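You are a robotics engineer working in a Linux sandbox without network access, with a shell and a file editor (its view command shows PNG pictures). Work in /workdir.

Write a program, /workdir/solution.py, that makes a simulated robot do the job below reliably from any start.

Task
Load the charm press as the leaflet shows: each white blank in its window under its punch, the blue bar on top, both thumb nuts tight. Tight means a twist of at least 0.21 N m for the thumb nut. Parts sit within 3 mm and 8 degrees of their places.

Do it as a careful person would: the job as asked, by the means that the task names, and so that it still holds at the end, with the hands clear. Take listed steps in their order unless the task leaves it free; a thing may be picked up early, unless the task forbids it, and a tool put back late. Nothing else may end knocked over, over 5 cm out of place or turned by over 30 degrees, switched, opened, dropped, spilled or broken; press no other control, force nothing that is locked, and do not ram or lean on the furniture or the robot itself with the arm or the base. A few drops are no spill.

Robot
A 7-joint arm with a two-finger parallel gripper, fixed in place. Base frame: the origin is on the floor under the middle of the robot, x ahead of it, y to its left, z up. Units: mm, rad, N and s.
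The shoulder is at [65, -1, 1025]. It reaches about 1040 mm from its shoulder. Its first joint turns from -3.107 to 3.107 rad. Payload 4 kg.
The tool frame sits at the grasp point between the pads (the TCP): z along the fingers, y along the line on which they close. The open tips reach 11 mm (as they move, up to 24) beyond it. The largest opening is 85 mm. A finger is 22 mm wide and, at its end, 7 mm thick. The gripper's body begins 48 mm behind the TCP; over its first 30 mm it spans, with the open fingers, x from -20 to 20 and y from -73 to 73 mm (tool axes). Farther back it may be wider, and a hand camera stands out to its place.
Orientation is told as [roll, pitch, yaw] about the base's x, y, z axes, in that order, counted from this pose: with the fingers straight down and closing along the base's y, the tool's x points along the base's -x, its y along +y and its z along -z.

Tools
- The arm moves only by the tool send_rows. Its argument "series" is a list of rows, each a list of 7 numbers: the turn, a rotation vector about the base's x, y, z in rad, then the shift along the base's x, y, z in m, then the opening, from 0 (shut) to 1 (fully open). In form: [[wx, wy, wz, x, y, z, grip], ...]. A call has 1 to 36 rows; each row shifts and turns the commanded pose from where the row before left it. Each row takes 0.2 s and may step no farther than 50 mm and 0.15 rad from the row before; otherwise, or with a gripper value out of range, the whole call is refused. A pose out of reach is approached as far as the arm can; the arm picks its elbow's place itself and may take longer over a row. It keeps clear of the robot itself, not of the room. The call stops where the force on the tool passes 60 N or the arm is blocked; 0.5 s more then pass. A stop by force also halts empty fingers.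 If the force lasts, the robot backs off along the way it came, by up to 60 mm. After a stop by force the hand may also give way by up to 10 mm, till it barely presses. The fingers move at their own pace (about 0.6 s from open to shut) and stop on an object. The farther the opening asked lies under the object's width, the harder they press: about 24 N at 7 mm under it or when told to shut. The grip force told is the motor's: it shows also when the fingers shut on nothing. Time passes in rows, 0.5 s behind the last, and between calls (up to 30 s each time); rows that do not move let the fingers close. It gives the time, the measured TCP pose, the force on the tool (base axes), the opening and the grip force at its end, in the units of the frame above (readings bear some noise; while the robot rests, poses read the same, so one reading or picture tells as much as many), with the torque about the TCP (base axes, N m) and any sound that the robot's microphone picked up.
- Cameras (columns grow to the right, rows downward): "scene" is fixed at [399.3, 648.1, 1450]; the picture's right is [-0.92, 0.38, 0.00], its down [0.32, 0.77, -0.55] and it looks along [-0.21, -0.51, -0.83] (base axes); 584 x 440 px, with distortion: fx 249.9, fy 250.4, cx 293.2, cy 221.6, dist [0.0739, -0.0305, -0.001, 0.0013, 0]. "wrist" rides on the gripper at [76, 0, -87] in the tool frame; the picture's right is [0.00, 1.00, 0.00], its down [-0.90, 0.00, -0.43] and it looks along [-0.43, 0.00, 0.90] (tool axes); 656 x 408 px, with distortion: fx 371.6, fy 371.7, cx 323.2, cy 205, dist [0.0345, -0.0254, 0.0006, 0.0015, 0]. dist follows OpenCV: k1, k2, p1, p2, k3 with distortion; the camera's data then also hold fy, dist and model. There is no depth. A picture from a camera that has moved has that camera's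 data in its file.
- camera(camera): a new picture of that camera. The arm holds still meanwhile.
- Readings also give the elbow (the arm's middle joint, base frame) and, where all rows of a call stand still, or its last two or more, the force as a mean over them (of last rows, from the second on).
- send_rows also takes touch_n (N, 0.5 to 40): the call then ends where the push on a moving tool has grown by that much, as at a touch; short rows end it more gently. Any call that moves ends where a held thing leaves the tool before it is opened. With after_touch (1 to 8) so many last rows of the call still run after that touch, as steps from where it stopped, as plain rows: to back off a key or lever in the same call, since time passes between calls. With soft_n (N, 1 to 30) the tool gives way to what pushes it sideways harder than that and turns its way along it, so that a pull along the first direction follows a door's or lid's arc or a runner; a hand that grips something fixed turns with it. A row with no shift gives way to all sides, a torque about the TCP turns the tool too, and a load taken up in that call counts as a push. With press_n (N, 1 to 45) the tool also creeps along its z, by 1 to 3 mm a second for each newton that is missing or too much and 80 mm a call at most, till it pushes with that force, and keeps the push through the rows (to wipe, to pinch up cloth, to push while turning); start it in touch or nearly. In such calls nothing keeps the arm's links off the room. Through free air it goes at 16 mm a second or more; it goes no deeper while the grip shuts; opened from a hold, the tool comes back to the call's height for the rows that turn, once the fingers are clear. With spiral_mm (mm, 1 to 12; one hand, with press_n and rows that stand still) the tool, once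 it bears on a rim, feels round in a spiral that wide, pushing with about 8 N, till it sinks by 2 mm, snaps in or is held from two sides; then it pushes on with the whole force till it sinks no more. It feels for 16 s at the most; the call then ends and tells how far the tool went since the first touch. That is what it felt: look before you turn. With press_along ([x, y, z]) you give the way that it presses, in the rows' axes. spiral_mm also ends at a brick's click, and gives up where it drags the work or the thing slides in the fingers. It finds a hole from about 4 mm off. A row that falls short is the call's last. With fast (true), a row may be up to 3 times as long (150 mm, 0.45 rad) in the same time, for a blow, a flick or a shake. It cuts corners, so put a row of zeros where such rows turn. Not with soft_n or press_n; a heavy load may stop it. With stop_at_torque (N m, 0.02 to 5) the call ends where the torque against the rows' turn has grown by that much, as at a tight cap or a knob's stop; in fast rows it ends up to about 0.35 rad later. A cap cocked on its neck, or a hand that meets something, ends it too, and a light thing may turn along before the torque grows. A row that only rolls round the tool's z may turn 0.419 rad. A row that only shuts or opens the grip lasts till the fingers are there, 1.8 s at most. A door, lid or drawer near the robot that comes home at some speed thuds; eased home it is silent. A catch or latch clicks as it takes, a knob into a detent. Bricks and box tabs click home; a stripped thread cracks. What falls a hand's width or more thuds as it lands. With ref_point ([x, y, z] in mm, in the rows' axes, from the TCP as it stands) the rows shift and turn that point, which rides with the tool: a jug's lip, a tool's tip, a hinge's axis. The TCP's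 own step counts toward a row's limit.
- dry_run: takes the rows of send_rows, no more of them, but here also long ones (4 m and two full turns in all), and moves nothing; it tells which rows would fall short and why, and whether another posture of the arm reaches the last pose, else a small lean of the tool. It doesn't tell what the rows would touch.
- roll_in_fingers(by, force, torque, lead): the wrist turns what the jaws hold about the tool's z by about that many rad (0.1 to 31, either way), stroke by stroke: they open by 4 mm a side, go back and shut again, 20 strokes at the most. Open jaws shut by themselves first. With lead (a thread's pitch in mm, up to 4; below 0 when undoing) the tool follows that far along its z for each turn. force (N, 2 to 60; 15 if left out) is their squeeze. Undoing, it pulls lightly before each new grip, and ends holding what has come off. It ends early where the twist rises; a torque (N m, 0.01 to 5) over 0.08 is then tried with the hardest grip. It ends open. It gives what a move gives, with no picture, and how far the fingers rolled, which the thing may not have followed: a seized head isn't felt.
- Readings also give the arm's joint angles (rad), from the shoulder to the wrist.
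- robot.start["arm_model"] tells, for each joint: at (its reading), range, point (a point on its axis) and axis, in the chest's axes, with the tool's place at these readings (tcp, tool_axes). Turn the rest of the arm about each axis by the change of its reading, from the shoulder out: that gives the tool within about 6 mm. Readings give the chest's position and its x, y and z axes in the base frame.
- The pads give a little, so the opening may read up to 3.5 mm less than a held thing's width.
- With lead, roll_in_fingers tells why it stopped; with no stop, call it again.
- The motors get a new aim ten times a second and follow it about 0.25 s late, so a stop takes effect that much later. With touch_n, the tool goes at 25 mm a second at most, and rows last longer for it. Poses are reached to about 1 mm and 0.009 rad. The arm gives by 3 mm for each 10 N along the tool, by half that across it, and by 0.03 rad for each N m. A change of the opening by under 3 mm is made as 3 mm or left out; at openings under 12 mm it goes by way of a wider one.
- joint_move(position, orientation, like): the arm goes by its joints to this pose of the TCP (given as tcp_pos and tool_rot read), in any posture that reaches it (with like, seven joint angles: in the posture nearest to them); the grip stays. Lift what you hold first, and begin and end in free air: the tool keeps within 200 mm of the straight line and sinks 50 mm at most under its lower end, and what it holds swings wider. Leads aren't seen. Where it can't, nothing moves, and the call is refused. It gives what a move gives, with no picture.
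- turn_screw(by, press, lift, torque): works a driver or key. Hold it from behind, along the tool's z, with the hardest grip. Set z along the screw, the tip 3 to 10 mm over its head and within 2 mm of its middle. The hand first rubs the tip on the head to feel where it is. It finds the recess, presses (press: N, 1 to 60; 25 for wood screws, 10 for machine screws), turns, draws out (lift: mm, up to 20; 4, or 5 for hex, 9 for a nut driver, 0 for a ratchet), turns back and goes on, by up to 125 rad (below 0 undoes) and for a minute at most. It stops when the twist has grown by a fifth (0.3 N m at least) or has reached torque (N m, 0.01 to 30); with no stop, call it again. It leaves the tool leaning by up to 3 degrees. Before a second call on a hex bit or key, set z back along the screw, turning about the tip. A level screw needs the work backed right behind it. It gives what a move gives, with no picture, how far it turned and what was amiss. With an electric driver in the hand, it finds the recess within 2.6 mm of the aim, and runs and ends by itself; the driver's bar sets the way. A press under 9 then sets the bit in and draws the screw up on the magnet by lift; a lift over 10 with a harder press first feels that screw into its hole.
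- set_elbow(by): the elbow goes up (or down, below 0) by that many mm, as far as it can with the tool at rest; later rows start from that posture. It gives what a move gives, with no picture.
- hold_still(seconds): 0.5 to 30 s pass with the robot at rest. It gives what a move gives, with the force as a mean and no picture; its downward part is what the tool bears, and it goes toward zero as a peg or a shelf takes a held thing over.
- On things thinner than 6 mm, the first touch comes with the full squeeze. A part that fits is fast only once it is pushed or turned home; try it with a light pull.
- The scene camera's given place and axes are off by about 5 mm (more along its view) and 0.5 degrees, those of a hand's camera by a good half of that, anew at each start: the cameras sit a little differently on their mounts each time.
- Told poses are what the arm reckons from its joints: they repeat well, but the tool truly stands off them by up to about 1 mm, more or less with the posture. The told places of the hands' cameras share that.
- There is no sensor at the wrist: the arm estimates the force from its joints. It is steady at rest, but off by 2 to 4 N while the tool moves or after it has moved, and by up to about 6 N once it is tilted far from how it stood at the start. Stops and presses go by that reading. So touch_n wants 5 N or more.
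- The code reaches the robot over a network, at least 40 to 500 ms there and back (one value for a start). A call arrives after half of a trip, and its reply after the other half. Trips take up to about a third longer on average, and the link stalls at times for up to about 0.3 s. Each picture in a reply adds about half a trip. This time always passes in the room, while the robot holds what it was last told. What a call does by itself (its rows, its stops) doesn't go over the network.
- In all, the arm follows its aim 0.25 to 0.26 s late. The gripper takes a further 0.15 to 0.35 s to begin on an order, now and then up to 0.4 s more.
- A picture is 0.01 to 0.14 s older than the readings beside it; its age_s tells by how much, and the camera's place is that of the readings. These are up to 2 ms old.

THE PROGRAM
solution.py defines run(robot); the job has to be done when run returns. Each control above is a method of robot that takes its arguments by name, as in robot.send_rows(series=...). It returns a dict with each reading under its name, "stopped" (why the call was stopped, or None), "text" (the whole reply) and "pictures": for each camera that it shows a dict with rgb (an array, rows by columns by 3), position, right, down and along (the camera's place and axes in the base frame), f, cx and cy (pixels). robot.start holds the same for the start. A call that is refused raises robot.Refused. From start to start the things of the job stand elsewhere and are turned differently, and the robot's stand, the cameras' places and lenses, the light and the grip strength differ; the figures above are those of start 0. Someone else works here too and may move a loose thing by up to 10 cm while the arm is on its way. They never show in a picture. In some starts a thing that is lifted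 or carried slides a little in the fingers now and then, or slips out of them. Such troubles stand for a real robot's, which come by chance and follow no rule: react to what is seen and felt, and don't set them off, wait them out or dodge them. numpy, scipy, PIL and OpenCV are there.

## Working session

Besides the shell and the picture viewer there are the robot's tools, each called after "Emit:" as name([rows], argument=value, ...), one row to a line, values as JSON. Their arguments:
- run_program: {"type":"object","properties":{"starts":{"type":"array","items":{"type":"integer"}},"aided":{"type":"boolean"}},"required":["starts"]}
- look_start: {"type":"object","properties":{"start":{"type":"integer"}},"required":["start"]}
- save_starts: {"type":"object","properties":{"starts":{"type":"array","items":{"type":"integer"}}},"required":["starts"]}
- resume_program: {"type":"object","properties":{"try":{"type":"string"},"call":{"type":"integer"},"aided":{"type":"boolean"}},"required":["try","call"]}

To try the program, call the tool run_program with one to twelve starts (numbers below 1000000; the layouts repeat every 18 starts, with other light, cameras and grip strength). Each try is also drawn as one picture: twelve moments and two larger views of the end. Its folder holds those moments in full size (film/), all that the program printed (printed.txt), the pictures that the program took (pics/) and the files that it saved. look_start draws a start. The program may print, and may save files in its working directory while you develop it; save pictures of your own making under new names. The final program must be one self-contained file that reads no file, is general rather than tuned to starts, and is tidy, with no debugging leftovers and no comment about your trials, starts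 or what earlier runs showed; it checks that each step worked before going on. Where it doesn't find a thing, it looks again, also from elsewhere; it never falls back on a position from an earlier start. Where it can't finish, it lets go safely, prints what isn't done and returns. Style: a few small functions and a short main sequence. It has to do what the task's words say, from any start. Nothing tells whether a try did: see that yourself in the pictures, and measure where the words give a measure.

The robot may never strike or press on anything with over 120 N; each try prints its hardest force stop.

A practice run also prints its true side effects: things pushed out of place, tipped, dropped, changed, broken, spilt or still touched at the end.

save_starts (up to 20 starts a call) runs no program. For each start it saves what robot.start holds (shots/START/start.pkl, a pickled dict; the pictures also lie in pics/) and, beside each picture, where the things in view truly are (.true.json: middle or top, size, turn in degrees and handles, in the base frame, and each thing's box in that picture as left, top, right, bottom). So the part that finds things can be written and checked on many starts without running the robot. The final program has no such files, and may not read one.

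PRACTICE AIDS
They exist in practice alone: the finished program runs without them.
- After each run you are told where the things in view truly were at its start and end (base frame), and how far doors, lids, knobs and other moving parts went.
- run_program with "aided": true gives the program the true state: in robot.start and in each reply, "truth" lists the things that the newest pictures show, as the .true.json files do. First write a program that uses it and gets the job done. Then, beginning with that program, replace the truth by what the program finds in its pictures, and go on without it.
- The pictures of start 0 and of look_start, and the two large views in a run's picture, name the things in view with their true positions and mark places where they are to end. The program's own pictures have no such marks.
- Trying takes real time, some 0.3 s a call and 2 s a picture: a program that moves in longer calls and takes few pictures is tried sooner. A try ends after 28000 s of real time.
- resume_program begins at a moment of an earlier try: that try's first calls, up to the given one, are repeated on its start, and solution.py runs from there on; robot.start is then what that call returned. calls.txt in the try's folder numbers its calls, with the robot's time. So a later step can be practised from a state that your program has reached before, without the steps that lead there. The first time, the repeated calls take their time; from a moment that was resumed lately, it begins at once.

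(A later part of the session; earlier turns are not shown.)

```bash
cd /workdir/dev && ls -la | head -50 && cat build.sh && cat p2_arm.py && cat p4_steps.py
```

```text
total 1072
drwxr-xr-x 2 agent agent   4096 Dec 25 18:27 .
drwxr-xr-x 7 agent agent   4096 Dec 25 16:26 ..
-rw-r--r-- 1 agent agent 766163 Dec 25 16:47 O.pkl
-rw-r--r-- 1 agent agent   1673 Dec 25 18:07 b1.py
-rw-r--r-- 1 agent agent   4377 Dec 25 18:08 b2.py
-rw-r--r-- 1 agent agent    234 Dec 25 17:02 build.sh
-rw-r--r-- 1 agent agent    787 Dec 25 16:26 c1.py
-rw-r--r-- 1 agent agent   1528 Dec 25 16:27 c2.py
-rw-r--r-- 1 agent agent    268 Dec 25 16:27 c3.py
-rw-r--r-- 1 agent agent    507 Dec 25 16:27 c4.py
-rw-r--r-- 1 agent agent   3859 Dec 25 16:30 c5.py
-rw-r--r-- 1 agent agent   1521 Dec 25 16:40 col.py
-rw-r--r-- 1 agent agent   3562 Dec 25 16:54 collect.py
-rw-r--r-- 1 agent agent   4152 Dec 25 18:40 dbg.py
-rw-r--r-- 1 agent agent   1208 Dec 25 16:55 e1.py
-rw-r--r-- 1 agent agent    931 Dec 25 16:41 f1.py
-rw-r--r-- 1 agent agent    431 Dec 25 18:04 k1.py
-rw-r--r-- 1 agent agent    560 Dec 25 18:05 k2.py
-rw-r--r-- 1 agent agent    643 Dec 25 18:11 k3.py
-rw-r--r-- 1 agent agent   1199 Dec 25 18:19 k4.py
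-rw-r--r-- 1 agent agent   1455 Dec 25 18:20 k5.py
-rw-r--r-- 1 agent agent    410 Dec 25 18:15 k6.py
-rw-r--r-- 1 agent agent   1115 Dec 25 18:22 k7.py
-rw-r--r-- 1 agent agent   3350 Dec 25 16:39 lib.py
-rw-r--r-- 1 agent agent   1754 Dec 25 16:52 m1.py
-rw-r--r-- 1 agent agent    584 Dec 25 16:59 m2.py
-rw-r--r-- 1 agent agent  48679 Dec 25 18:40 main.py
-rw-r--r-- 1 agent agent  19815 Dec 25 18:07 p1_old.py
-rw-r--r-- 1 agent agent  20979 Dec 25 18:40 p1_vision.py
-rw-r--r-- 1 agent agent   4717 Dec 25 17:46 p2_arm.py
-rw-r--r-- 1 agent agent  12804 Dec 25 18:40 p3_bench.py
-rw-r--r-- 1 agent agent  10179 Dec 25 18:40 p4_steps.py
-rw-r--r-- 1 agent agent    474 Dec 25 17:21 seat2.pkl
-rw-r--r-- 1 agent agent   1543 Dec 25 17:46 show.py
-rw-r--r-- 1 agent agent   1265 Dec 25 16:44 t1.py
-rw-r--r-- 1 agent agent   1905 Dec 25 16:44 t2.py
-rw-r--r-- 1 agent agent   1658 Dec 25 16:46 t3.py
-rw-r--r-- 1 agent agent    870 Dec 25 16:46 t3r.py
-rw-r--r-- 1 agent agent    849 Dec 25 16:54 t4.py
-rw-r--r-- 1 agent agent   1425 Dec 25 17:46 t5.py
-rw-r--r-- 1 agent agent    971 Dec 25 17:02 t6.py
-rw-r--r-- 1 agent agent   2468 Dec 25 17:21 t7.py
-rw-r--r-- 1 agent agent   1146 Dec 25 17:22 t8.py
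-rw-r--r-- 1 agent agent  17859 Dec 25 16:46 vision.py
-rw-r--r-- 1 agent agent   1335 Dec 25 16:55 x1.py
-rw-r--r-- 1 agent agent    240 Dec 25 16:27 x15.npy
-rw-r--r-- 1 agent agent   1682 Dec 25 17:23 x2.py
-rw-r--r-- 1 agent agent    179 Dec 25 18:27 x3.py
-rw-r--r-- 1 agent agent    667 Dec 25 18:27 x4.py
cd /workdir/dev; cat p1_vision.py p2_arm.py p3_bench.py p4_steps.py > main.py
if [ "$1" = clean ]; then cp main.py ../solution.py; else cat main.py dbg.py $1 > ../solution.py; fi
python3 -c "exec(open('/workdir/solution.py').read())"
# ---------------------------------------------------------------- the arm

DOWN = np.diag([-1.0, 1, -1, 1])  # the tool's axes when it points straight down
SHOULDER, WRIST, STRETCH = np.array([60, 0, 1025]), 309.5, 724
OPEN, SHUT_TIPS = 85, 24


class Trouble(Exception):
    """A step did not work."""


def raised(pose, by):
    return flat(z=by) @ pose


def heading(tool):
    return np.arctan2(tool[1, 3] - SHOULDER[1], tool[0, 3] - SHOULDER[0])


def lean_and_yaw(tool):
    axis = np.cross(tool[:3, 2], (0, 0, 1))
    lean = axis * np.arcsin(norm(axis)) / (norm(axis) + 1e-9)
    return lean, yaw_of(pose_of(turn=-lean) @ tool @ DOWN)


def wrist_turn(tool):
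    """How far the last joint stands from the middle of its range."""
    return wrap(lean_and_yaw(tool)[1] - heading(tool) + pi)


def lean_needed(tool):
    """The least turn about the fingertips (tool axes) that brings this pose within the arm's reach."""
    way, hand = apply(inv(tool), SHOULDER) - (0, 0, SHUT_TIPS), WRIST + SHUT_TIPS
    most = np.arccos(np.clip((way @ way + hand ** 2 - STRETCH ** 2) / (2 * hand * norm(way)), -1, 1))
    axis = np.cross((0, 0, -1), way)
    return axis / norm(axis) * max(np.arctan2(norm(axis), -way[2]) - most, 0)


def about_tips(turn):
    return flat(z=SHUT_TIPS) @ pose_of(turn=turn) @ flat(z=-SHUT_TIPS)


def leaned(tool):
    return tool @ about_tips(lean_needed(tool))


class Arm:
    """The arm and its gripper; keeps track of the tool's pose."""

    def __init__(self, robot):
        self.robot, self.opening, self.yaw, self.held_width = robot, OPEN, -pi, 0
        self.note(robot.start)

    def track(self, tool):
        self.tool, self.yaw = tool, self.yaw + wrap(lean_and_yaw(tool)[1] - self.yaw)

    def note(self, reading):
        self.reading, self.width = reading, reading["width"]
        self.track(pose_of(reading["tcp_pos"], Rotation.from_euler("xyz", reading["tool_rot"]).as_rotvec()) @ DOWN)

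    def unwind(self, tool):
        """Go by the joints to this place, with the wrist in the middle of its range."""
        turn = float(heading(tool))
        self.note(self.robot.joint_move(position=tool[:3, 3].tolist(), orientation=[0, 0, pi],
                                        like=[turn, 0.4, 0, 1.5, 0, 1.2, -turn]))
        self.yaw = wrap(self.yaw + pi) - pi

    def send(self, rows, **options):
        """Send rows of turn and shift; tell whether they ran to their end."""
        for first in range(0, len(rows), 36):
            series = [[*map(float, row), self.opening / OPEN] for row in rows[first:first + 36]]
            self.note(self.robot.send_rows(series=series, **options))
            if self.held_width and self.width < self.held_width / 2:
                self.held_width = 0
                raise Trouble("the part slipped out of the fingers")
            if self.reading["stopped"]:
                return False
        return True

    def move(self, goal, step=None, **options):
        """Go straight to the pose, evenly in rows of `step` mm or else with a soft start and end."""
        start, (lean, _), (goal_lean, _) = self.tool[:3, 3], lean_and_yaw(self.tool), lean_and_yaw(goal)
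        yaw = heading(goal) - pi + wrist_turn(goal)
        if abs(wrap(yaw - self.yaw)) < 0.3:
            yaw = self.yaw + wrap(yaw - self.yaw)
        shift, turn = goal[:3, 3] - start, abs(yaw - self.yaw) + norm(goal_lean - lean)
        shares = np.linspace(0, 1, int(max(norm(shift) / (step or 30), turn / 0.09)) + 2)
        shares = shares if step else np.r_[shares * shares * (3 - 2 * shares), 1]
        turns = (Rotation.from_rotvec(lean + np.outer(shares, goal_lean - lean))
                 * Rotation.from_rotvec(np.outer(self.yaw + shares * (yaw - self.yaw), (0, 0, 1))))
        rows = np.c_[(turns[1:] * turns[:-1].inv()).as_rotvec(), np.outer(np.diff(shares), shift / 1000)]
        ran = self.send(rows, **options)
        near = abs(wrap(self.yaw - yaw)) < 0.3
        self.yaw = yaw + wrap(self.yaw - yaw) if near else heading(self.tool) - pi + wrist_turn(self.tool)
        if ran and near and norm(self.tool[:3, 3] - goal[:3, 3]) < 2.5:
            self.track(goal)
        return ran

    def press(self, force, **options):
        """Push straight down with this force."""
        self.send(np.zeros((5, 6)), press_n=force, press_along=[0, 0, -1], **options)

    def rise(self, height):
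        """Go straight up to this height, if below it."""
        if self.tool[2, 3] < height - 1:
            self.move(leaned(raised(self.tool, height - self.tool[2, 3])))

    def grip(self, opening):
        self.opening, self.held_width, tool = min(opening, OPEN), 0, self.tool
        self.send(np.zeros((1, 6)))
        self.track(tool)


# ---------------------------------------------------------------- picking

def top_of(name, pose):
    """A solid spot on the part's top."""
    return pose @ flat(0, -21 if name == "die plate" else 0, SHAPES[name].height)


def slide(bench, part, shift):
    """Draw a part over the table under the shut fingertips."""
    arm = bench.arm
    if abs(bench.feel(top_of(part.name, part.pose)) - part.pose[2, 3] - SHAPES[part.name].height) > 4:
        raise Trouble(f"the fingertips missed the {part.name}")
    arm.move(flat(*shift) @ arm.tool, step=4, press_n=10, press_along=[0, 0, -1])
    bench.loose = [other._replace(pose=flat(*shift) @ part.pose) if other is part else other for other in bench.loose]


def approach(bench, name, seat):
    """Bring the open hand over the part, as a picture from there shows it. Returns the part and the grasp."""
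    arm, options, view = bench.arm, grasps(bench, name, seat), None
    for _ in range(12):
        part = bench.locate(name)
        grasp = best_grasp(bench, options, part, part.pose)
        tool = grasp.tool if grasp else flat(*part.pose[:3, 3], bench.sideways(part.pose)) @ flat(-30) @ DOWN
        tool = leaned(raised(tool, bench.table + TRAVEL - tool[2, 3]))
        seen_now = part.view is view
        if seen_now and grasp and norm(tool[:2, 3] - arm.tool[:2, 3]) < 25 and turn_between(tool, arm.tool) < 0.25:
            return part, grasp
        if seen_now and not grasp and norm(tool[:2, 3] - arm.tool[:2, 3]) < 70:
            slide(bench, part, way_out(bench, options, part))
            view = None
            continue
        if seen_now and grasp:
            options = [option._replace(cost=option.cost - 2 * (turn_between(option.hold, grasp.hold) < 0.2)) for option in options]
        arm.rise(bench.table + TRAVEL)
        arm.opening = OPEN
        view = bench.picture(tool)
        bench.update(view)
    raise Trouble(f"the {name} does not show clearly")


class Load:
    """A part in the fingers; `hold` is the tool's pose in the part's frame."""

    def __init__(self, view, name, grasp):
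        self.name, self.shape, self.sort, self.grasp = name, SHAPES[name], name.split()[1], grasp
        slack = (2, 2, 0.5, 0.01, 0, 0.1) if self.shape.long else (2, 2, 0, 0, 0, 0.1)
        pose, self.support = fit(view, self.shape, view.tool @ inv(grasp.hold), slack, (10, 6, 4, 3, 2, 2))
        self.hold = inv(pose) @ view.tool

    def follow(self, view):
        """See whether the part has slid in the fingers, and where to."""
        before = view.tool @ inv(self.hold)
        pose, support = fit(view, self.shape, before, (0.5, 0.5, 0, 0, 0, 0.02), (4, 3, 2, 2))
        if norm(pose[:3, 3] - before[:3, 3]) > 0.6 or support < max(0.75 * self.support, 0.4):
            starts = [view.tool @ flat(x) @ about_tips((0, pitch, 0)) @ inv(self.hold)
                      for pitch in (0, -0.1, 0.1) for x in np.arange(-7.5, 8, 2.5)]
            slid = max((fit(view, self.shape, start, (2, 2, 1, 0.05, 0.05, 0.05), (8, 5, 3, 2, 2)) for start in starts),
                       key=lambda option: option[1])
            if slid[1] > support + 0.12:
                pose, support = slid
        if support < 0.35:
            raise Trouble(f"the {self.name} sits askew in the fingers")
        self.hold, self.support = inv(pose) @ view.tool, support
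        view.hide_shape(self.shape, pose)


def pick(bench, name, seat):
    """Take the part off the table."""
    arm = bench.arm
    part, grasp = approach(bench, name, seat)
    arm.opening = grasp.opening
    arm.move(leaned(raised(grasp.tool, 32)))
    if not arm.move(grasp.tool, step=4, touch_n=8):
        raise Trouble(f"the fingers met something on the way down to the {name}")
    arm.grip(0)
    if abs(arm.width - grasp.width) > 4:
        arm.grip(grasp.opening)
        raise Trouble(f"the fingers missed the {name}")
    arm.held_width = arm.width
    bench.loose = [other for other in bench.loose if other is not part]
    bench.load = Load(bench.picture(), name, grasp)
    arm.move(leaned(raised(grasp.tool, 25)))
    bench.load.follow(bench.picture())
    return bench.load


def put_back(bench):
    """Set what the fingers hold down where it was taken, and lift the hand clear."""
    arm = bench.arm
    if arm.held_width:
        grasp = bench.load.grasp
        bench.go(raised(grasp.tool, 20))
        arm.move(raised(grasp.tool, -6), step=2, touch_n=6)
        arm.grip(grasp.opening)
    arm.rise(bench.table + TRAVEL)


# ---------------------------------------------------------------- placing

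# How far over its seat each sort of part first meets the press.
ENTRY = {"pad": 7, "plate": POST_TOP - 24, "blank": 14, "punch": 5, "bar": POST_TOP - 55, "nut": POST_TOP - 74}


def frame_in(bench, view, sort, frame):
    """The pose of the press by this picture: by the die plate for what goes into its windows, else by the base."""
    shape, height = (SHAPES["die plate"], 24) if sort in ("blank", "punch") else (BASE, 0)
    for other, pose in bench.fixed():
        if pose[2, 3] + other.height > bench.table + height + shape.height + 3:
            view.hide_shape(other, pose)
    return fit(view, shape, raised(frame, height), (0.7, 0.7, 0, 0, 0, 0.003), (4, 3, 2, 2))[0] @ flat(z=-height)


def line_up(bench, load, seat):
    """Bring the part just over its seat, by pictures that show both. Returns the seat's pose."""
    frame = dict(bench.placed)["die plate"] @ flat(z=-24) if load.sort in ("blank", "punch") else bench.press
    for gap, aside in ((18, 15 * (load.sort == "plate")), (5, 0)):
        view = bench.picture(raised(frame @ seat @ flat(y=aside) @ load.hold, ENTRY[load.sort] + gap))
        load.follow(view)
        frame = frame_in(bench, view, load.sort, frame)
    bench.arm.move(raised(frame @ seat @ load.hold, ENTRY[load.sort] + 3))
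    return frame @ seat


def insert(bench, load, goal):
    """Lower the part as far as it or the fingers can go, feeling round for the way in if it catches."""
    arm, tool = bench.arm, goal @ load.hold
    if load.sort == "blank":
        tool = raised(tool, goal[2, 3] + ENTRY["blank"] + tip_reach(arm.width) - tool[2, 3])
    arm.move(raised(tool, -6), step=2.5 if ENTRY[load.sort] > 20 else 1.5, touch_n=9)
    for options in ({}, {"spiral_mm": 3}):
        if arm.tool[2, 3] - tool[2, 3] > 1.5:
            arm.press(12, **options)
    if arm.tool[2, 3] - tool[2, 3] > 2:
        raise Trouble(f"the {load.name} does not go in")


def place(bench, load, seat):
    """Put the held part into its seat and let go."""
    insert(bench, load, line_up(bench, load, seat))
    bench.arm.grip(bench.arm.width + 10)


def stands_proud(bench, name, pose, yaw):
    """By how much the part's top is felt to stand higher than it would at this pose."""
    top = top_of(name, flat(*pose[:3, 3], yaw) @ flat(0, 13) if name == "thumb nut" else pose)
    return bench.feel(top, yaw) - top[2, 3]


def sits(bench, load, seat):
    """Check by eye and by touch that the part has come to rest in its seat, and note where it is."""
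    arm, goal = bench.arm, bench.press @ seat
    tool = flat(*(goal @ load.hold)[:2, 3], bench.table + TRAVEL, lean_and_yaw(goal @ load.hold)[1]) @ DOWN
    arm.rise(bench.table + TRAVEL)
    arm.opening = OPEN
    pose, support = fit(bench.picture(tool), load.shape, goal, (1.5, 1.5, 0, 0, 0, 0.03), (5, 3, 2, 2))
    proud = stands_proud(bench, load.name, pose, arm.yaw)
    if -2.5 < proud < (6.5 if load.sort == "blank" else 1.8):
        bench.placed.append((load.name, pose))
        bench.wanted[load.name] -= 1
        return True
    if proud > 0:
        bench.loose.append(Sighting(1, load.name, raised(pose, proud), None))
    print(f"Trying again: the {load.name} is not in its seat.")
    return False


def install(bench, name, seat):
    """Fetch a part and seat it, starting over when something goes wrong."""
    for _ in range(6):
        load = None
        try:
            put_back(bench)
            load = pick(bench, name, seat)
            place(bench, load, seat @ flat(yaw=load.grasp.turn))
        except Trouble as trouble:
            print(f"Trying again: {trouble}.")
        if load and not bench.arm.held_width and sits(bench, load, seat @ flat(yaw=load.grasp.turn)):
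            return
    raise Trouble(f"the {name} could not be put in")


# ---------------------------------------------------------------- the nuts

NUT_SEAT, PITCH, TWIST = 67, 1.25, 0.35


def run_down(bench, nut, gap):
    """Roll the nut down till it is tight or has this gap left over the bar. Returns its pose and whether it is tight."""
    arm, seat = bench.arm, flat(*nut[:2, 3], bench.table + NUT_SEAT)
    tool = flat(*nut[:3, 3], heading(nut) - pi) @ flat(z=4 + tip_reach(2 * SHAPES["thumb nut"].radius)) @ DOWN
    arm.opening = 46
    bench.go(raised(tool, 22))
    if not arm.move(tool, step=3, touch_n=8):
        raise Trouble("the fingers met something on the way down to the thumb nut")
    left, resists = (nut[2, 3] - seat[2, 3] - gap) / PITCH * 2 * pi, False
    while left > 0.5 and not resists:
        arm.note(arm.robot.roll_in_fingers(by=float(min(left, 30)), force=15, torque=TWIST, lead=PITCH))
        left -= max(arm.reading["fingers rolled"], 0.5)
        resists = "torque" in (arm.reading["stopped"] or "")
    arm.rise(bench.table + TRAVEL)
    proud = stands_proud(bench, "thumb nut", seat, arm.yaw)
    if proud < -5:
        raise Trouble("a thumb nut is not on its stud")
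    return raised(seat, proud), resists and proud < 1.5


def tighten(bench):
    """Run one nut nearly down, so that the bar stays level, and then tighten the two in turn."""
    nuts = [pose for name, pose in bench.placed if name == "thumb nut"]
    nuts[1], _ = run_down(bench, nuts[1], 1.5)
    for which in (0, 1, 0):
        for _ in range(3):
            nuts[which], tight = run_down(bench, nuts[which], -2.5)
            if tight:
                break
        else:
            raise Trouble("a thumb nut does not come tight")


def run(robot):
    bench = Bench(Arm(robot))
    bench.find_press()
    for name, seat in SEATS:
        install(bench, name, seat)
    tighten(bench)
    put_back(bench)
```

```bash
cd /workdir/dev && cat p3_bench.py && cat dbg.py && cat x4.py
```

```text
# ---------------------------------------------------------------- the bench

Sighting = namedtuple("Sighting", "score name pose view")
TRAVEL = 138  # the TCP's height over the table on its ways


def camera_over(x, y, z, distance, yaw=pi, tilt=0.0):
    """The tool pose at which the hand camera looks at this point; a tilt of 0.44 looks straight down."""
    tool = flat(x, y, z, yaw) @ pose_of(turn=(0, tilt, 0)) @ DOWN
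    return leaned(tool @ flat(*-apply(MOUNT, (0, 0, distance))))


def green_spot(picture):
    """Roughly where the scene camera sees the largest green patch within the arm's reach."""
    view, rgb = View(picture), picture["rgb"].astype(float) + 1
    green = np.float32((rgb[..., 1] > 1.08 * rgb[..., 0]) & (rgb[..., 1] > 0.95 * rgb[..., 2]) & (rgb[..., 1] > 25))
    grid = np.dstack(np.broadcast_arrays(*np.mgrid[400:760:4, -400:400:4], 745))
    share = cv2.GaussianBlur(sample(green, view.project(grid)), (0, 0), 12)
    return grid[np.unravel_index(share.argmax(), share.shape)]


def gap_between(points, things):
    """How far these points (base frame) keep off the things, given as (shape, pose)."""
    gaps = [30.0]
    for shape, pose in things:
        if norm(points[:, :2] - pose[:2, 3], axis=1).min() < shape.radius + 15:
            local = apply(inv(pose), points)
            gaps.append(np.maximum(shape.gap(local), 1.5 * (local[:, 2] - shape.height)).min())
    return min(gaps)


def footprint(shape, pose):
    return apply(pose, lifted(np.r_[shape.rim[shape.outer], [(0, 0)]], 0))


class Bench:
    """What the hand camera has found: the press, the parts in it and the parts still loose."""

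    def __init__(self, arm):
        self.arm, self.camera_seat, self.wood, self.load = arm, np.eye(4), None, None
        self.wanted, self.loose, self.placed = Counter(name for name, _ in SEATS), [], []
        self.press = flat(*green_spot(arm.robot.start["pictures"]["scene"])) @ flat(z=-BASE_TOP)

    @property
    def table(self):
        return self.press[2, 3]

    def fixed(self):
        return [(shape, self.press @ pose) for shape, pose in FRAME] + [(SHAPES[name], pose) for name, pose in self.placed]

    def around(self, part=None):
        """All that stands on the table but this part."""
        return self.fixed() + [(SHAPES[other.name], other.pose) for other in self.loose if other is not part]

    def go(self, tool):
        """Go to a pose in free air, over the top of everything."""
        arm, height = self.arm, self.table + TRAVEL
        if norm(tool[:2, 3] - arm.tool[:2, 3]) > 25 or abs(wrap(lean_and_yaw(tool)[1] - arm.yaw)) > 0.25:
            arm.rise(height)
            if tool[2, 3] < height - 1:
                arm.move(leaned(raised(tool, height - tool[2, 3])))
        arm.move(leaned(tool))

    def picture(self, tool=None):
        if tool is not None:
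            self.go(tool)
        view = View(self.arm.robot.camera(camera="wrist")["pictures"]["wrist"])
        self.arm.track(view.tool)
        view.camera = view.camera @ self.camera_seat
        view.hide_fingers(self.arm.width)
        if self.wood is not None:
            view.balance(self.wood)
        return view

    def survey_poses(self, shift=0, yaw=pi):
        x, y = self.press[:2, 3]
        return [camera_over(x - 15 + shift, y + dy, self.table, 380, yaw, 0.44) for dy in (310, 90, -130, -350)]

    def find_press(self):
        """Find the press, calibrate the camera on it, and feel its height."""
        arm = self.arm
        arm.unwind(flat(self.press[0, 3] - 130, self.press[1, 3], self.table + 315))
        arm.grip(OPEN)
        views = [self.picture(tool) for tool in self.survey_poses()]
        self.wood = np.median(np.concatenate([view.tones[:250].reshape(-1, 3) for view in views]), 0)
        width, seat = arm.width, pose_of(rough_seat(views, arm.width))
        for view in views:
            view.camera = view.camera @ seat
            view.hide_fingers(width)
            view.balance(self.wood)
        found = [option for view in views for option in search(view, BASE, self.table, 2)]
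        if not found:
            raise Trouble("the press is not to be seen")
        self.camera_seat, self.press = seat, max(found, key=lambda option: option[0])[1]
        views += [self.picture(camera_over(*self.press[:3, 3] + (0, 0, 10), distance, yaw))
                  for yaw, distance in ((-pi / 2, 290), (pi, 230), (pi / 2, 290))]
        seat, self.press = calibrate(views, width, seat, self.press, 50)
        height = self.feel(self.press @ flat(z=BASE_TOP)) - BASE_TOP
        if abs(height - self.table) > 5:
            raise Trouble("the press is not felt where it is seen")
        self.press[2, 3] = height
        self.camera_seat, press = calibrate(views, width, seat, self.press, 0)
        self.press = max((press, press @ flat(yaw=pi)), key=lambda pose: sum(post_evidence(view, pose) for view in views))
        for view in views:
            self.update(view)

    def sideways(self, pose):
        """The yaw, near the present one, at which the camera stands out beside the tool as seen from the shoulder."""
        return heading(pose) - np.copysign(pi / 2, wrist_turn(self.arm.tool))

    def offside(self, points):
        """How far the points lie before or behind the press."""
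        return np.abs(apply(inv(self.press), points)[..., 1]).max()

    def feel(self, top, yaw=None):
        """Touch a surface with the shut fingertips; returns its height, or minus infinity if there is none."""
        arm, tool = self.arm, flat(*top[:3, 3], self.sideways(top) if yaw is None else yaw) @ flat(z=SHUT_TIPS) @ DOWN
        arm.opening = 0
        self.go(raised(tool, self.table + TRAVEL - tool[2, 3]))
        missed = all(arm.move(leaned(raised(tool, height)), step=step, touch_n=force)
                     for height, step, force in ((7, 5, 9), (-7, 1.5, 6)))
        return -np.inf if missed else arm.tool[2, 3] - SHUT_TIPS

    def update(self, view):
        """Take in where the picture shows loose parts; what it should show and does not, fades."""
        options = []
        for part in self.loose:
            shape = SHAPES[part.name]
            if view.shows(shape, part.pose):
                aloft = part.pose[2, 3] > self.table + 5
                pose, support = fit(view, shape, part.pose, (5, 5, aloft, 0.05 * aloft, 0.05 * aloft, 0.2))
                options += [part._replace(score=0.6 * part.score), Sighting(0.6 * support, part.name, pose, view)]
            else:
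                options.append(part)
        options += [Sighting(score, name, pose, view) for name in +self.wanted
                    for score, pose in search(view, SHAPES[name], self.table)]
        self.loose = []
        for part in sorted(options, key=lambda option: -option.score):
            spare = sum(other.name == part.name for other in self.loose) < self.wanted[part.name]
            if part.score > 0.3 and spare and gap_between(footprint(SHAPES[part.name], part.pose), self.around()) > -8:
                self.loose.append(part)

    def sighting(self, name):
        """The loose part of this name that is nearest to the hand, or None."""
        return min((part for part in self.loose if part.name == name), default=None,
                   key=lambda part: norm(part.pose[:2, 3] - self.arm.tool[:2, 3]))

    def locate(self, name):
        """Where the part lies; looks over the table from several sides while it is not known."""
        poses = self.survey_poses() + self.survey_poses(-60, pi - 0.7)[::-1] + self.survey_poses(-20, pi + 0.7)
        first = min(range(4), key=lambda i: norm(poses[i][:2, 3] - self.arm.tool[:2, 3]))
        for tool in [poses[first]] + poses:
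            if self.sighting(name):
                break
            self.arm.opening = OPEN
            self.update(self.picture(tool))
        if not self.sighting(name):
            raise Trouble(f"the {name} is not to be seen")
        return self.sighting(name)


# ---------------------------------------------------------------- grasps

Grasp = namedtuple("Grasp", "cost hold width opening turn tool")

# Ways to take each kind of part, the best first: the turn of the jaws, and the spot gripped.
WAYS = {
    "anvil": [(half, (x * np.cos(half), 0)) for x in (-31, -20, -5, 10) for half in (0, pi)],
    "die": [(half, (x * np.cos(half), 0)) for x in (-32, -45, -20) for half in (0, pi)],
    "star": [(k * pi / 5, (0, 0)) for k in range(10)],
    "bear": [(pi / 2, (0, 3)), (-pi / 2, (0, 3)), (0, (0, 0)), (pi, (0, 0))],
    "heart": [(k * pi / 4, (0, 0)) for k in (1, 3, 5, 7, 0, 4)],
    "thumb": [(k * pi / 8, (0, 0)) for k in range(16)],
}
WAYS["clamp"] = WAYS["die"]
# How far over a part's underside the fingertips may end, the best first.
TIP_HEIGHTS = {"pad": (2.5,), "plate": (2.5,), "bar": (2.5,), "blank": (3.8,), "punch": (8, 14), "nut": (3,)}


def holds(name):
    """The tool poses (in the part's frame) that can hold it, with their rank and the width gripped."""
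    shape, (kind, sort) = SHAPES[name], name.split()
    for rank, (turn, spot) in enumerate(WAYS[kind]):
        jaws = flat(*spot, 0, turn)
        rim = apply(inv(jaws), lifted(shape.rim[shape.outer], 0))
        across = rim[np.abs(rim[:, 0]) <= 11, 1]
        width = np.ptp(across)
        for level, height in enumerate(TIP_HEIGHTS[sort]):
            hold = jaws @ flat(0, across.min() + width / 2, height + tip_reach(width)) @ DOWN
            yield (0 if kind in ("star", "thumb") else rank // 2 * 0.8) + 3 * level, hold, width


def finger_points(*widths):
    """Points on the fingers (tool frame) at these openings."""
    return np.array([(x, side * (width / 2 + thickness * share), tip_reach(width) - back)
                     for width in widths for side in (-1, 1) for x in (-11, -4, 4, 11) for share in (0, 0.5, 1)
                     for back, thickness in ((0, 7.5), (7, 12), (16, 17), (35, 25))])


def seating(bench, name, seat, hold, width):
    """The cheapest of the equal turns at which the part can be seated from this hold: (cost, turn)."""
    tall = [thing for thing in bench.fixed() if thing[0].height > 20]
    fingers, options = finger_points(width + 8), [(np.inf, 0)]
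    for turn in np.arange(0, 2 * pi - 0.01, SHAPES[name].period):
        tool = bench.press @ seat @ flat(yaw=turn) @ hold
        gap = gap_between(apply(tool, fingers), tall)
        if gap > 2 and abs(wrist_turn(tool)) < 2.6:
            options.append((0.5 * abs(wrist_turn(tool)) - 0.3 * min(gap, 8), turn))
    return min(options)


def grasps(bench, name, seat):
    """The grasps with which the part can be seated, wherever it lies."""
    options = []
    for rank, hold, width in holds(name):
        cost, turn = seating(bench, name, seat, hold, width)
        if cost < np.inf:
            options += [Grasp(rank + cost + extra, hold, width, width + 2 * margin, turn, None)
                        for margin, extra in ((8, 0), (4, 2.5))]
    return options


def best_grasp(bench, options, part, pose, room=1.5):
    """The best grasp of the part at this pose that the arm reaches and the fingers have room for, or None."""
    rated, others = [], bench.around(part)
    for grasp in options:
        tool = pose @ grasp.hold
        lean = lean_needed(raised(tool, 10))
        if norm(lean) < (0.11 if SHAPES[part.name].long else 0.02) and abs(wrist_turn(tool)) < 2.7:
            tool = raised(tool @ about_tips(lean), np.abs(lean) @ (grasp.width / 2, 11, 0))
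            gap = gap_between(apply(tool, finger_points(grasp.opening, grasp.width)), others)
            cost = (grasp.cost + 0.3 * abs(wrist_turn(tool)) - 0.6 * min(gap, 7) + 30 * norm(lean)
                    + 0.1 * max(bench.offside((tool @ MOUNT)[:3, 3]) - 170, 0))
            if gap > room:
                rated.append(grasp._replace(cost=cost, hold=inv(pose) @ tool, tool=tool))
    return min(rated, key=lambda grasp: grasp.cost, default=None)


def way_out(bench, options, part):
    """The shortest slide over the table after which the part can be grasped."""
    outline, others = footprint(SHAPES[part.name], part.pose), bench.around(part)
    least, farthest = min(gap_between(outline, others) - 0.5, 3), max(bench.offside(outline) + 1, 150)
    ways = [np.array([np.cos(turn), np.sin(turn), 0]) for turn in np.arange(16) * pi / 8]
    for length in range(8, 160, 8):
        ways = [way for way in ways
                if gap_between(outline + way * length, others) > least and bench.offside(outline + way * length) < farthest]
        for way in ways:
            if all(best_grasp(bench, options, part, flat(*way * (length - short)) @ part.pose, room)
                   for short, room in ((0, 5), (8, 1.5))):
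                return way * length
    raise Trouble(f"the fingers have no room at the {part.name}")




# ======== debug tail
import pickle,sys,traceback,time
np.set_printoptions(precision=2,suppress=True,linewidth=170)
def P6(p): return np.r_[p[:3,3],np.degrees(Rotation.from_matrix(p[:3,:3]).as_rotvec())].round(1)
class Log:
    def __init__(s,r): s.r=r; s.start=r.start; s.Refused=r.Refused; s.f=open('log.txt','w'); s.n=0; s.truth={}; s.pics=[]
    def __getattr__(s,k):
        def call(**kw):
            r=getattr(s.r,k)(**kw); s.n+=1
            a={q:v for q,v in kw.items() if q not in('series','like','orientation')}
            if 'series' in kw: S=np.array(kw['series']); a.update(n=len(S),d=(S[:,3:6].sum(0)*1e3).round(1).tolist(),g=int(S[-1,6]*85))
            if k=='camera': print(s.n,'camera',file=s.f)
            else:
                extra=[l for l in r['text'].split('\n') if l.split(':')[0] not in ('time_s','tcp_pos','tool_rot','ft_force','moment','width','finger_force','joint angles','elbow','chest position','chest axes','mean force',"joints allow a turn about the tool's z of")]
                extra=' | '.join(extra).replace("the force on the tool changed by as much as was asked; the commanded pose now lies on the row's line, as far along as the tool got",'TOUCH').replace('stopped in row','row')
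                print(s.n,k.replace('send_rows','>'),' '.join(f'{q}={v}' for q,v in a.items()),'t',r['time_s'],np.array(r['tcp_pos']),'F',np.array(r['ft_force']),'M%.2f'%r['moment'][2],'w',r['width'],'STOP' if r['stopped'] else '',extra,file=s.f)
            if k=='roll_in_fingers' and 'keys' not in s.__dict__: s.keys=1; print('   # keys',list(r),file=s.f)
            s.f.flush(); s.last=r
            return r
        return call
    def say(s,*a): print('   #',*a,file=s.f); s.f.flush()
LOG=None
def spy(name,show,owner=None):
    f=getattr(owner,name) if owner else globals()[name]
    def g(*a,**k):
        r=f(*a,**k)
        try: LOG.say(name,*show(r,*a,**k))
        except Exception as e: LOG.say(name,'?',repr(e))
        return r
    setattr(owner,name,g) if owner else globals().__setitem__(name,g)
FITS=[]
_fit=fit
def fit(view,shape,pose,*a,**k):
    r=_fit(view,shape,pose,*a,**k)
    who=sys._getframe(1).f_code.co_name
    if who not in('search','update'):
        nm=[n for n,s in SHAPES.items() if s is shape]
        nm=nm or ['base']
        if who!='<genexpr>': LOG.say('fit',who,nm[0],P6(inv(pose)@r[0]),'%.2f'%r[1])
        if who!='<genexpr>': FITS.append((view.n,who,nm,pose,r[0],r[1]))
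    return r
_vi=View.__init__
VIEWS={}
def vi(self,p):
    _vi(self,p); self.n=LOG.n; VIEWS[self.n]=dict(pic=p,width=LOG.bench.arm.width if hasattr(LOG,'bench') and 'bench' in LOG.__dict__ else 85)
View.__init__=vi
_bi=Bench.__init__
def bi(self,*a): _bi(self,*a); LOG.bench=self
Bench.__init__=bi
spy('find_press',lambda r,b:(P6(b.press),P6(b.camera_seat),[(p.name,round(float(p.score),2),p.pose[:2,3].round().tolist()) for p in b.loose]),Bench)
spy('approach',lambda r,b,n,s:(n,'%.2f'%r[0].score,P6(r[0].pose),'hold',P6(r[1].hold@DOWN),'w %.1f %.1f'%(r[1].width,r[1].opening),'turn %.2f'%r[1].turn,'lean',lean_and_yaw(r[1].tool)[0]))
spy('insert',lambda r,b,l,g:(l.name,'left %.1f'%(b.arm.tool[2,3]-(g@l.hold)[2,3]),'goal',P6(inv(b.press)@g)))
_fo=Load.follow
def fo(self,view):
    h=self.hold
    try: _fo(self,view)
    finally:
        m=inv(self.hold)@h; t=apply(m,(0,0,20))-(0,0,20)
        if norm(P6(m)[3:5])>.05 and abs(t[2])>.05 or norm(t)>1: LOG.say('SLID',self.name,t.round(1),P6(m)[3:],'%.2f'%self.support); FITS.append((view.n,'held_pose',[self.name],None,view.tool@inv(self.hold),self.support))
Load.follow=fo
_T=Trouble.__init__
def ti(self,*a): _T(self,*a); LOG.say('TROUBLE',*a)
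Trouble.__init__=ti
spy('stands_proud',lambda r,b,n,p,y:(n,'%.1f'%r,P6(inv(b.press)@p)))
spy('run_down',lambda r,b,*a:(P6(inv(b.press)@r[0]),r[1]))
spy('way_out',lambda r,*a:(r,))
_run=run
def run(robot):
    global LOG
    LOG=Log(robot)
    try: _run(LOG)
    except Exception: traceback.print_exc(file=LOG.f); LOG.f.flush(); print(traceback.format_exc()[-130:])
    b=LOG.bench
    pickle.dump(dict(views=VIEWS,fits=FITS,seat=b.camera_seat,wood=b.wood,press=b.press,placed=b.placed),open('dump.pkl','wb'))
_run0=_run
def _run(robot):
    _run0(robot); b=LOG.bench; arm=b.arm; nuts=[p for n,p in b.placed if n=='thumb nut']
    for nut,way in zip(nuts,(-1,1)):
        tool=flat(*nut[:2,3],b.table+67,heading(nut)-pi)@flat(z=4+tip_reach(29))@DOWN
        arm.opening=46; b.go(raised(tool,22)); arm.move(tool,step=3,touch_n=8); arm.grip(0); v=b.picture()
        fit(v,SHAPES['thumb nut'],flat(*nut[:2,3],b.table+67)); out=[]
        for k in range(22):
            arm.send(np.array([[0,0,way*(.006 if k else 0),0,0,0]]+[[0]*6]*2)); out.append((round(arm.reading['joint angles'][6],3),arm.reading['moment'][2]))
        LOG.say('TWIST',way,out); arm.grip(46); arm.rise(900)
```

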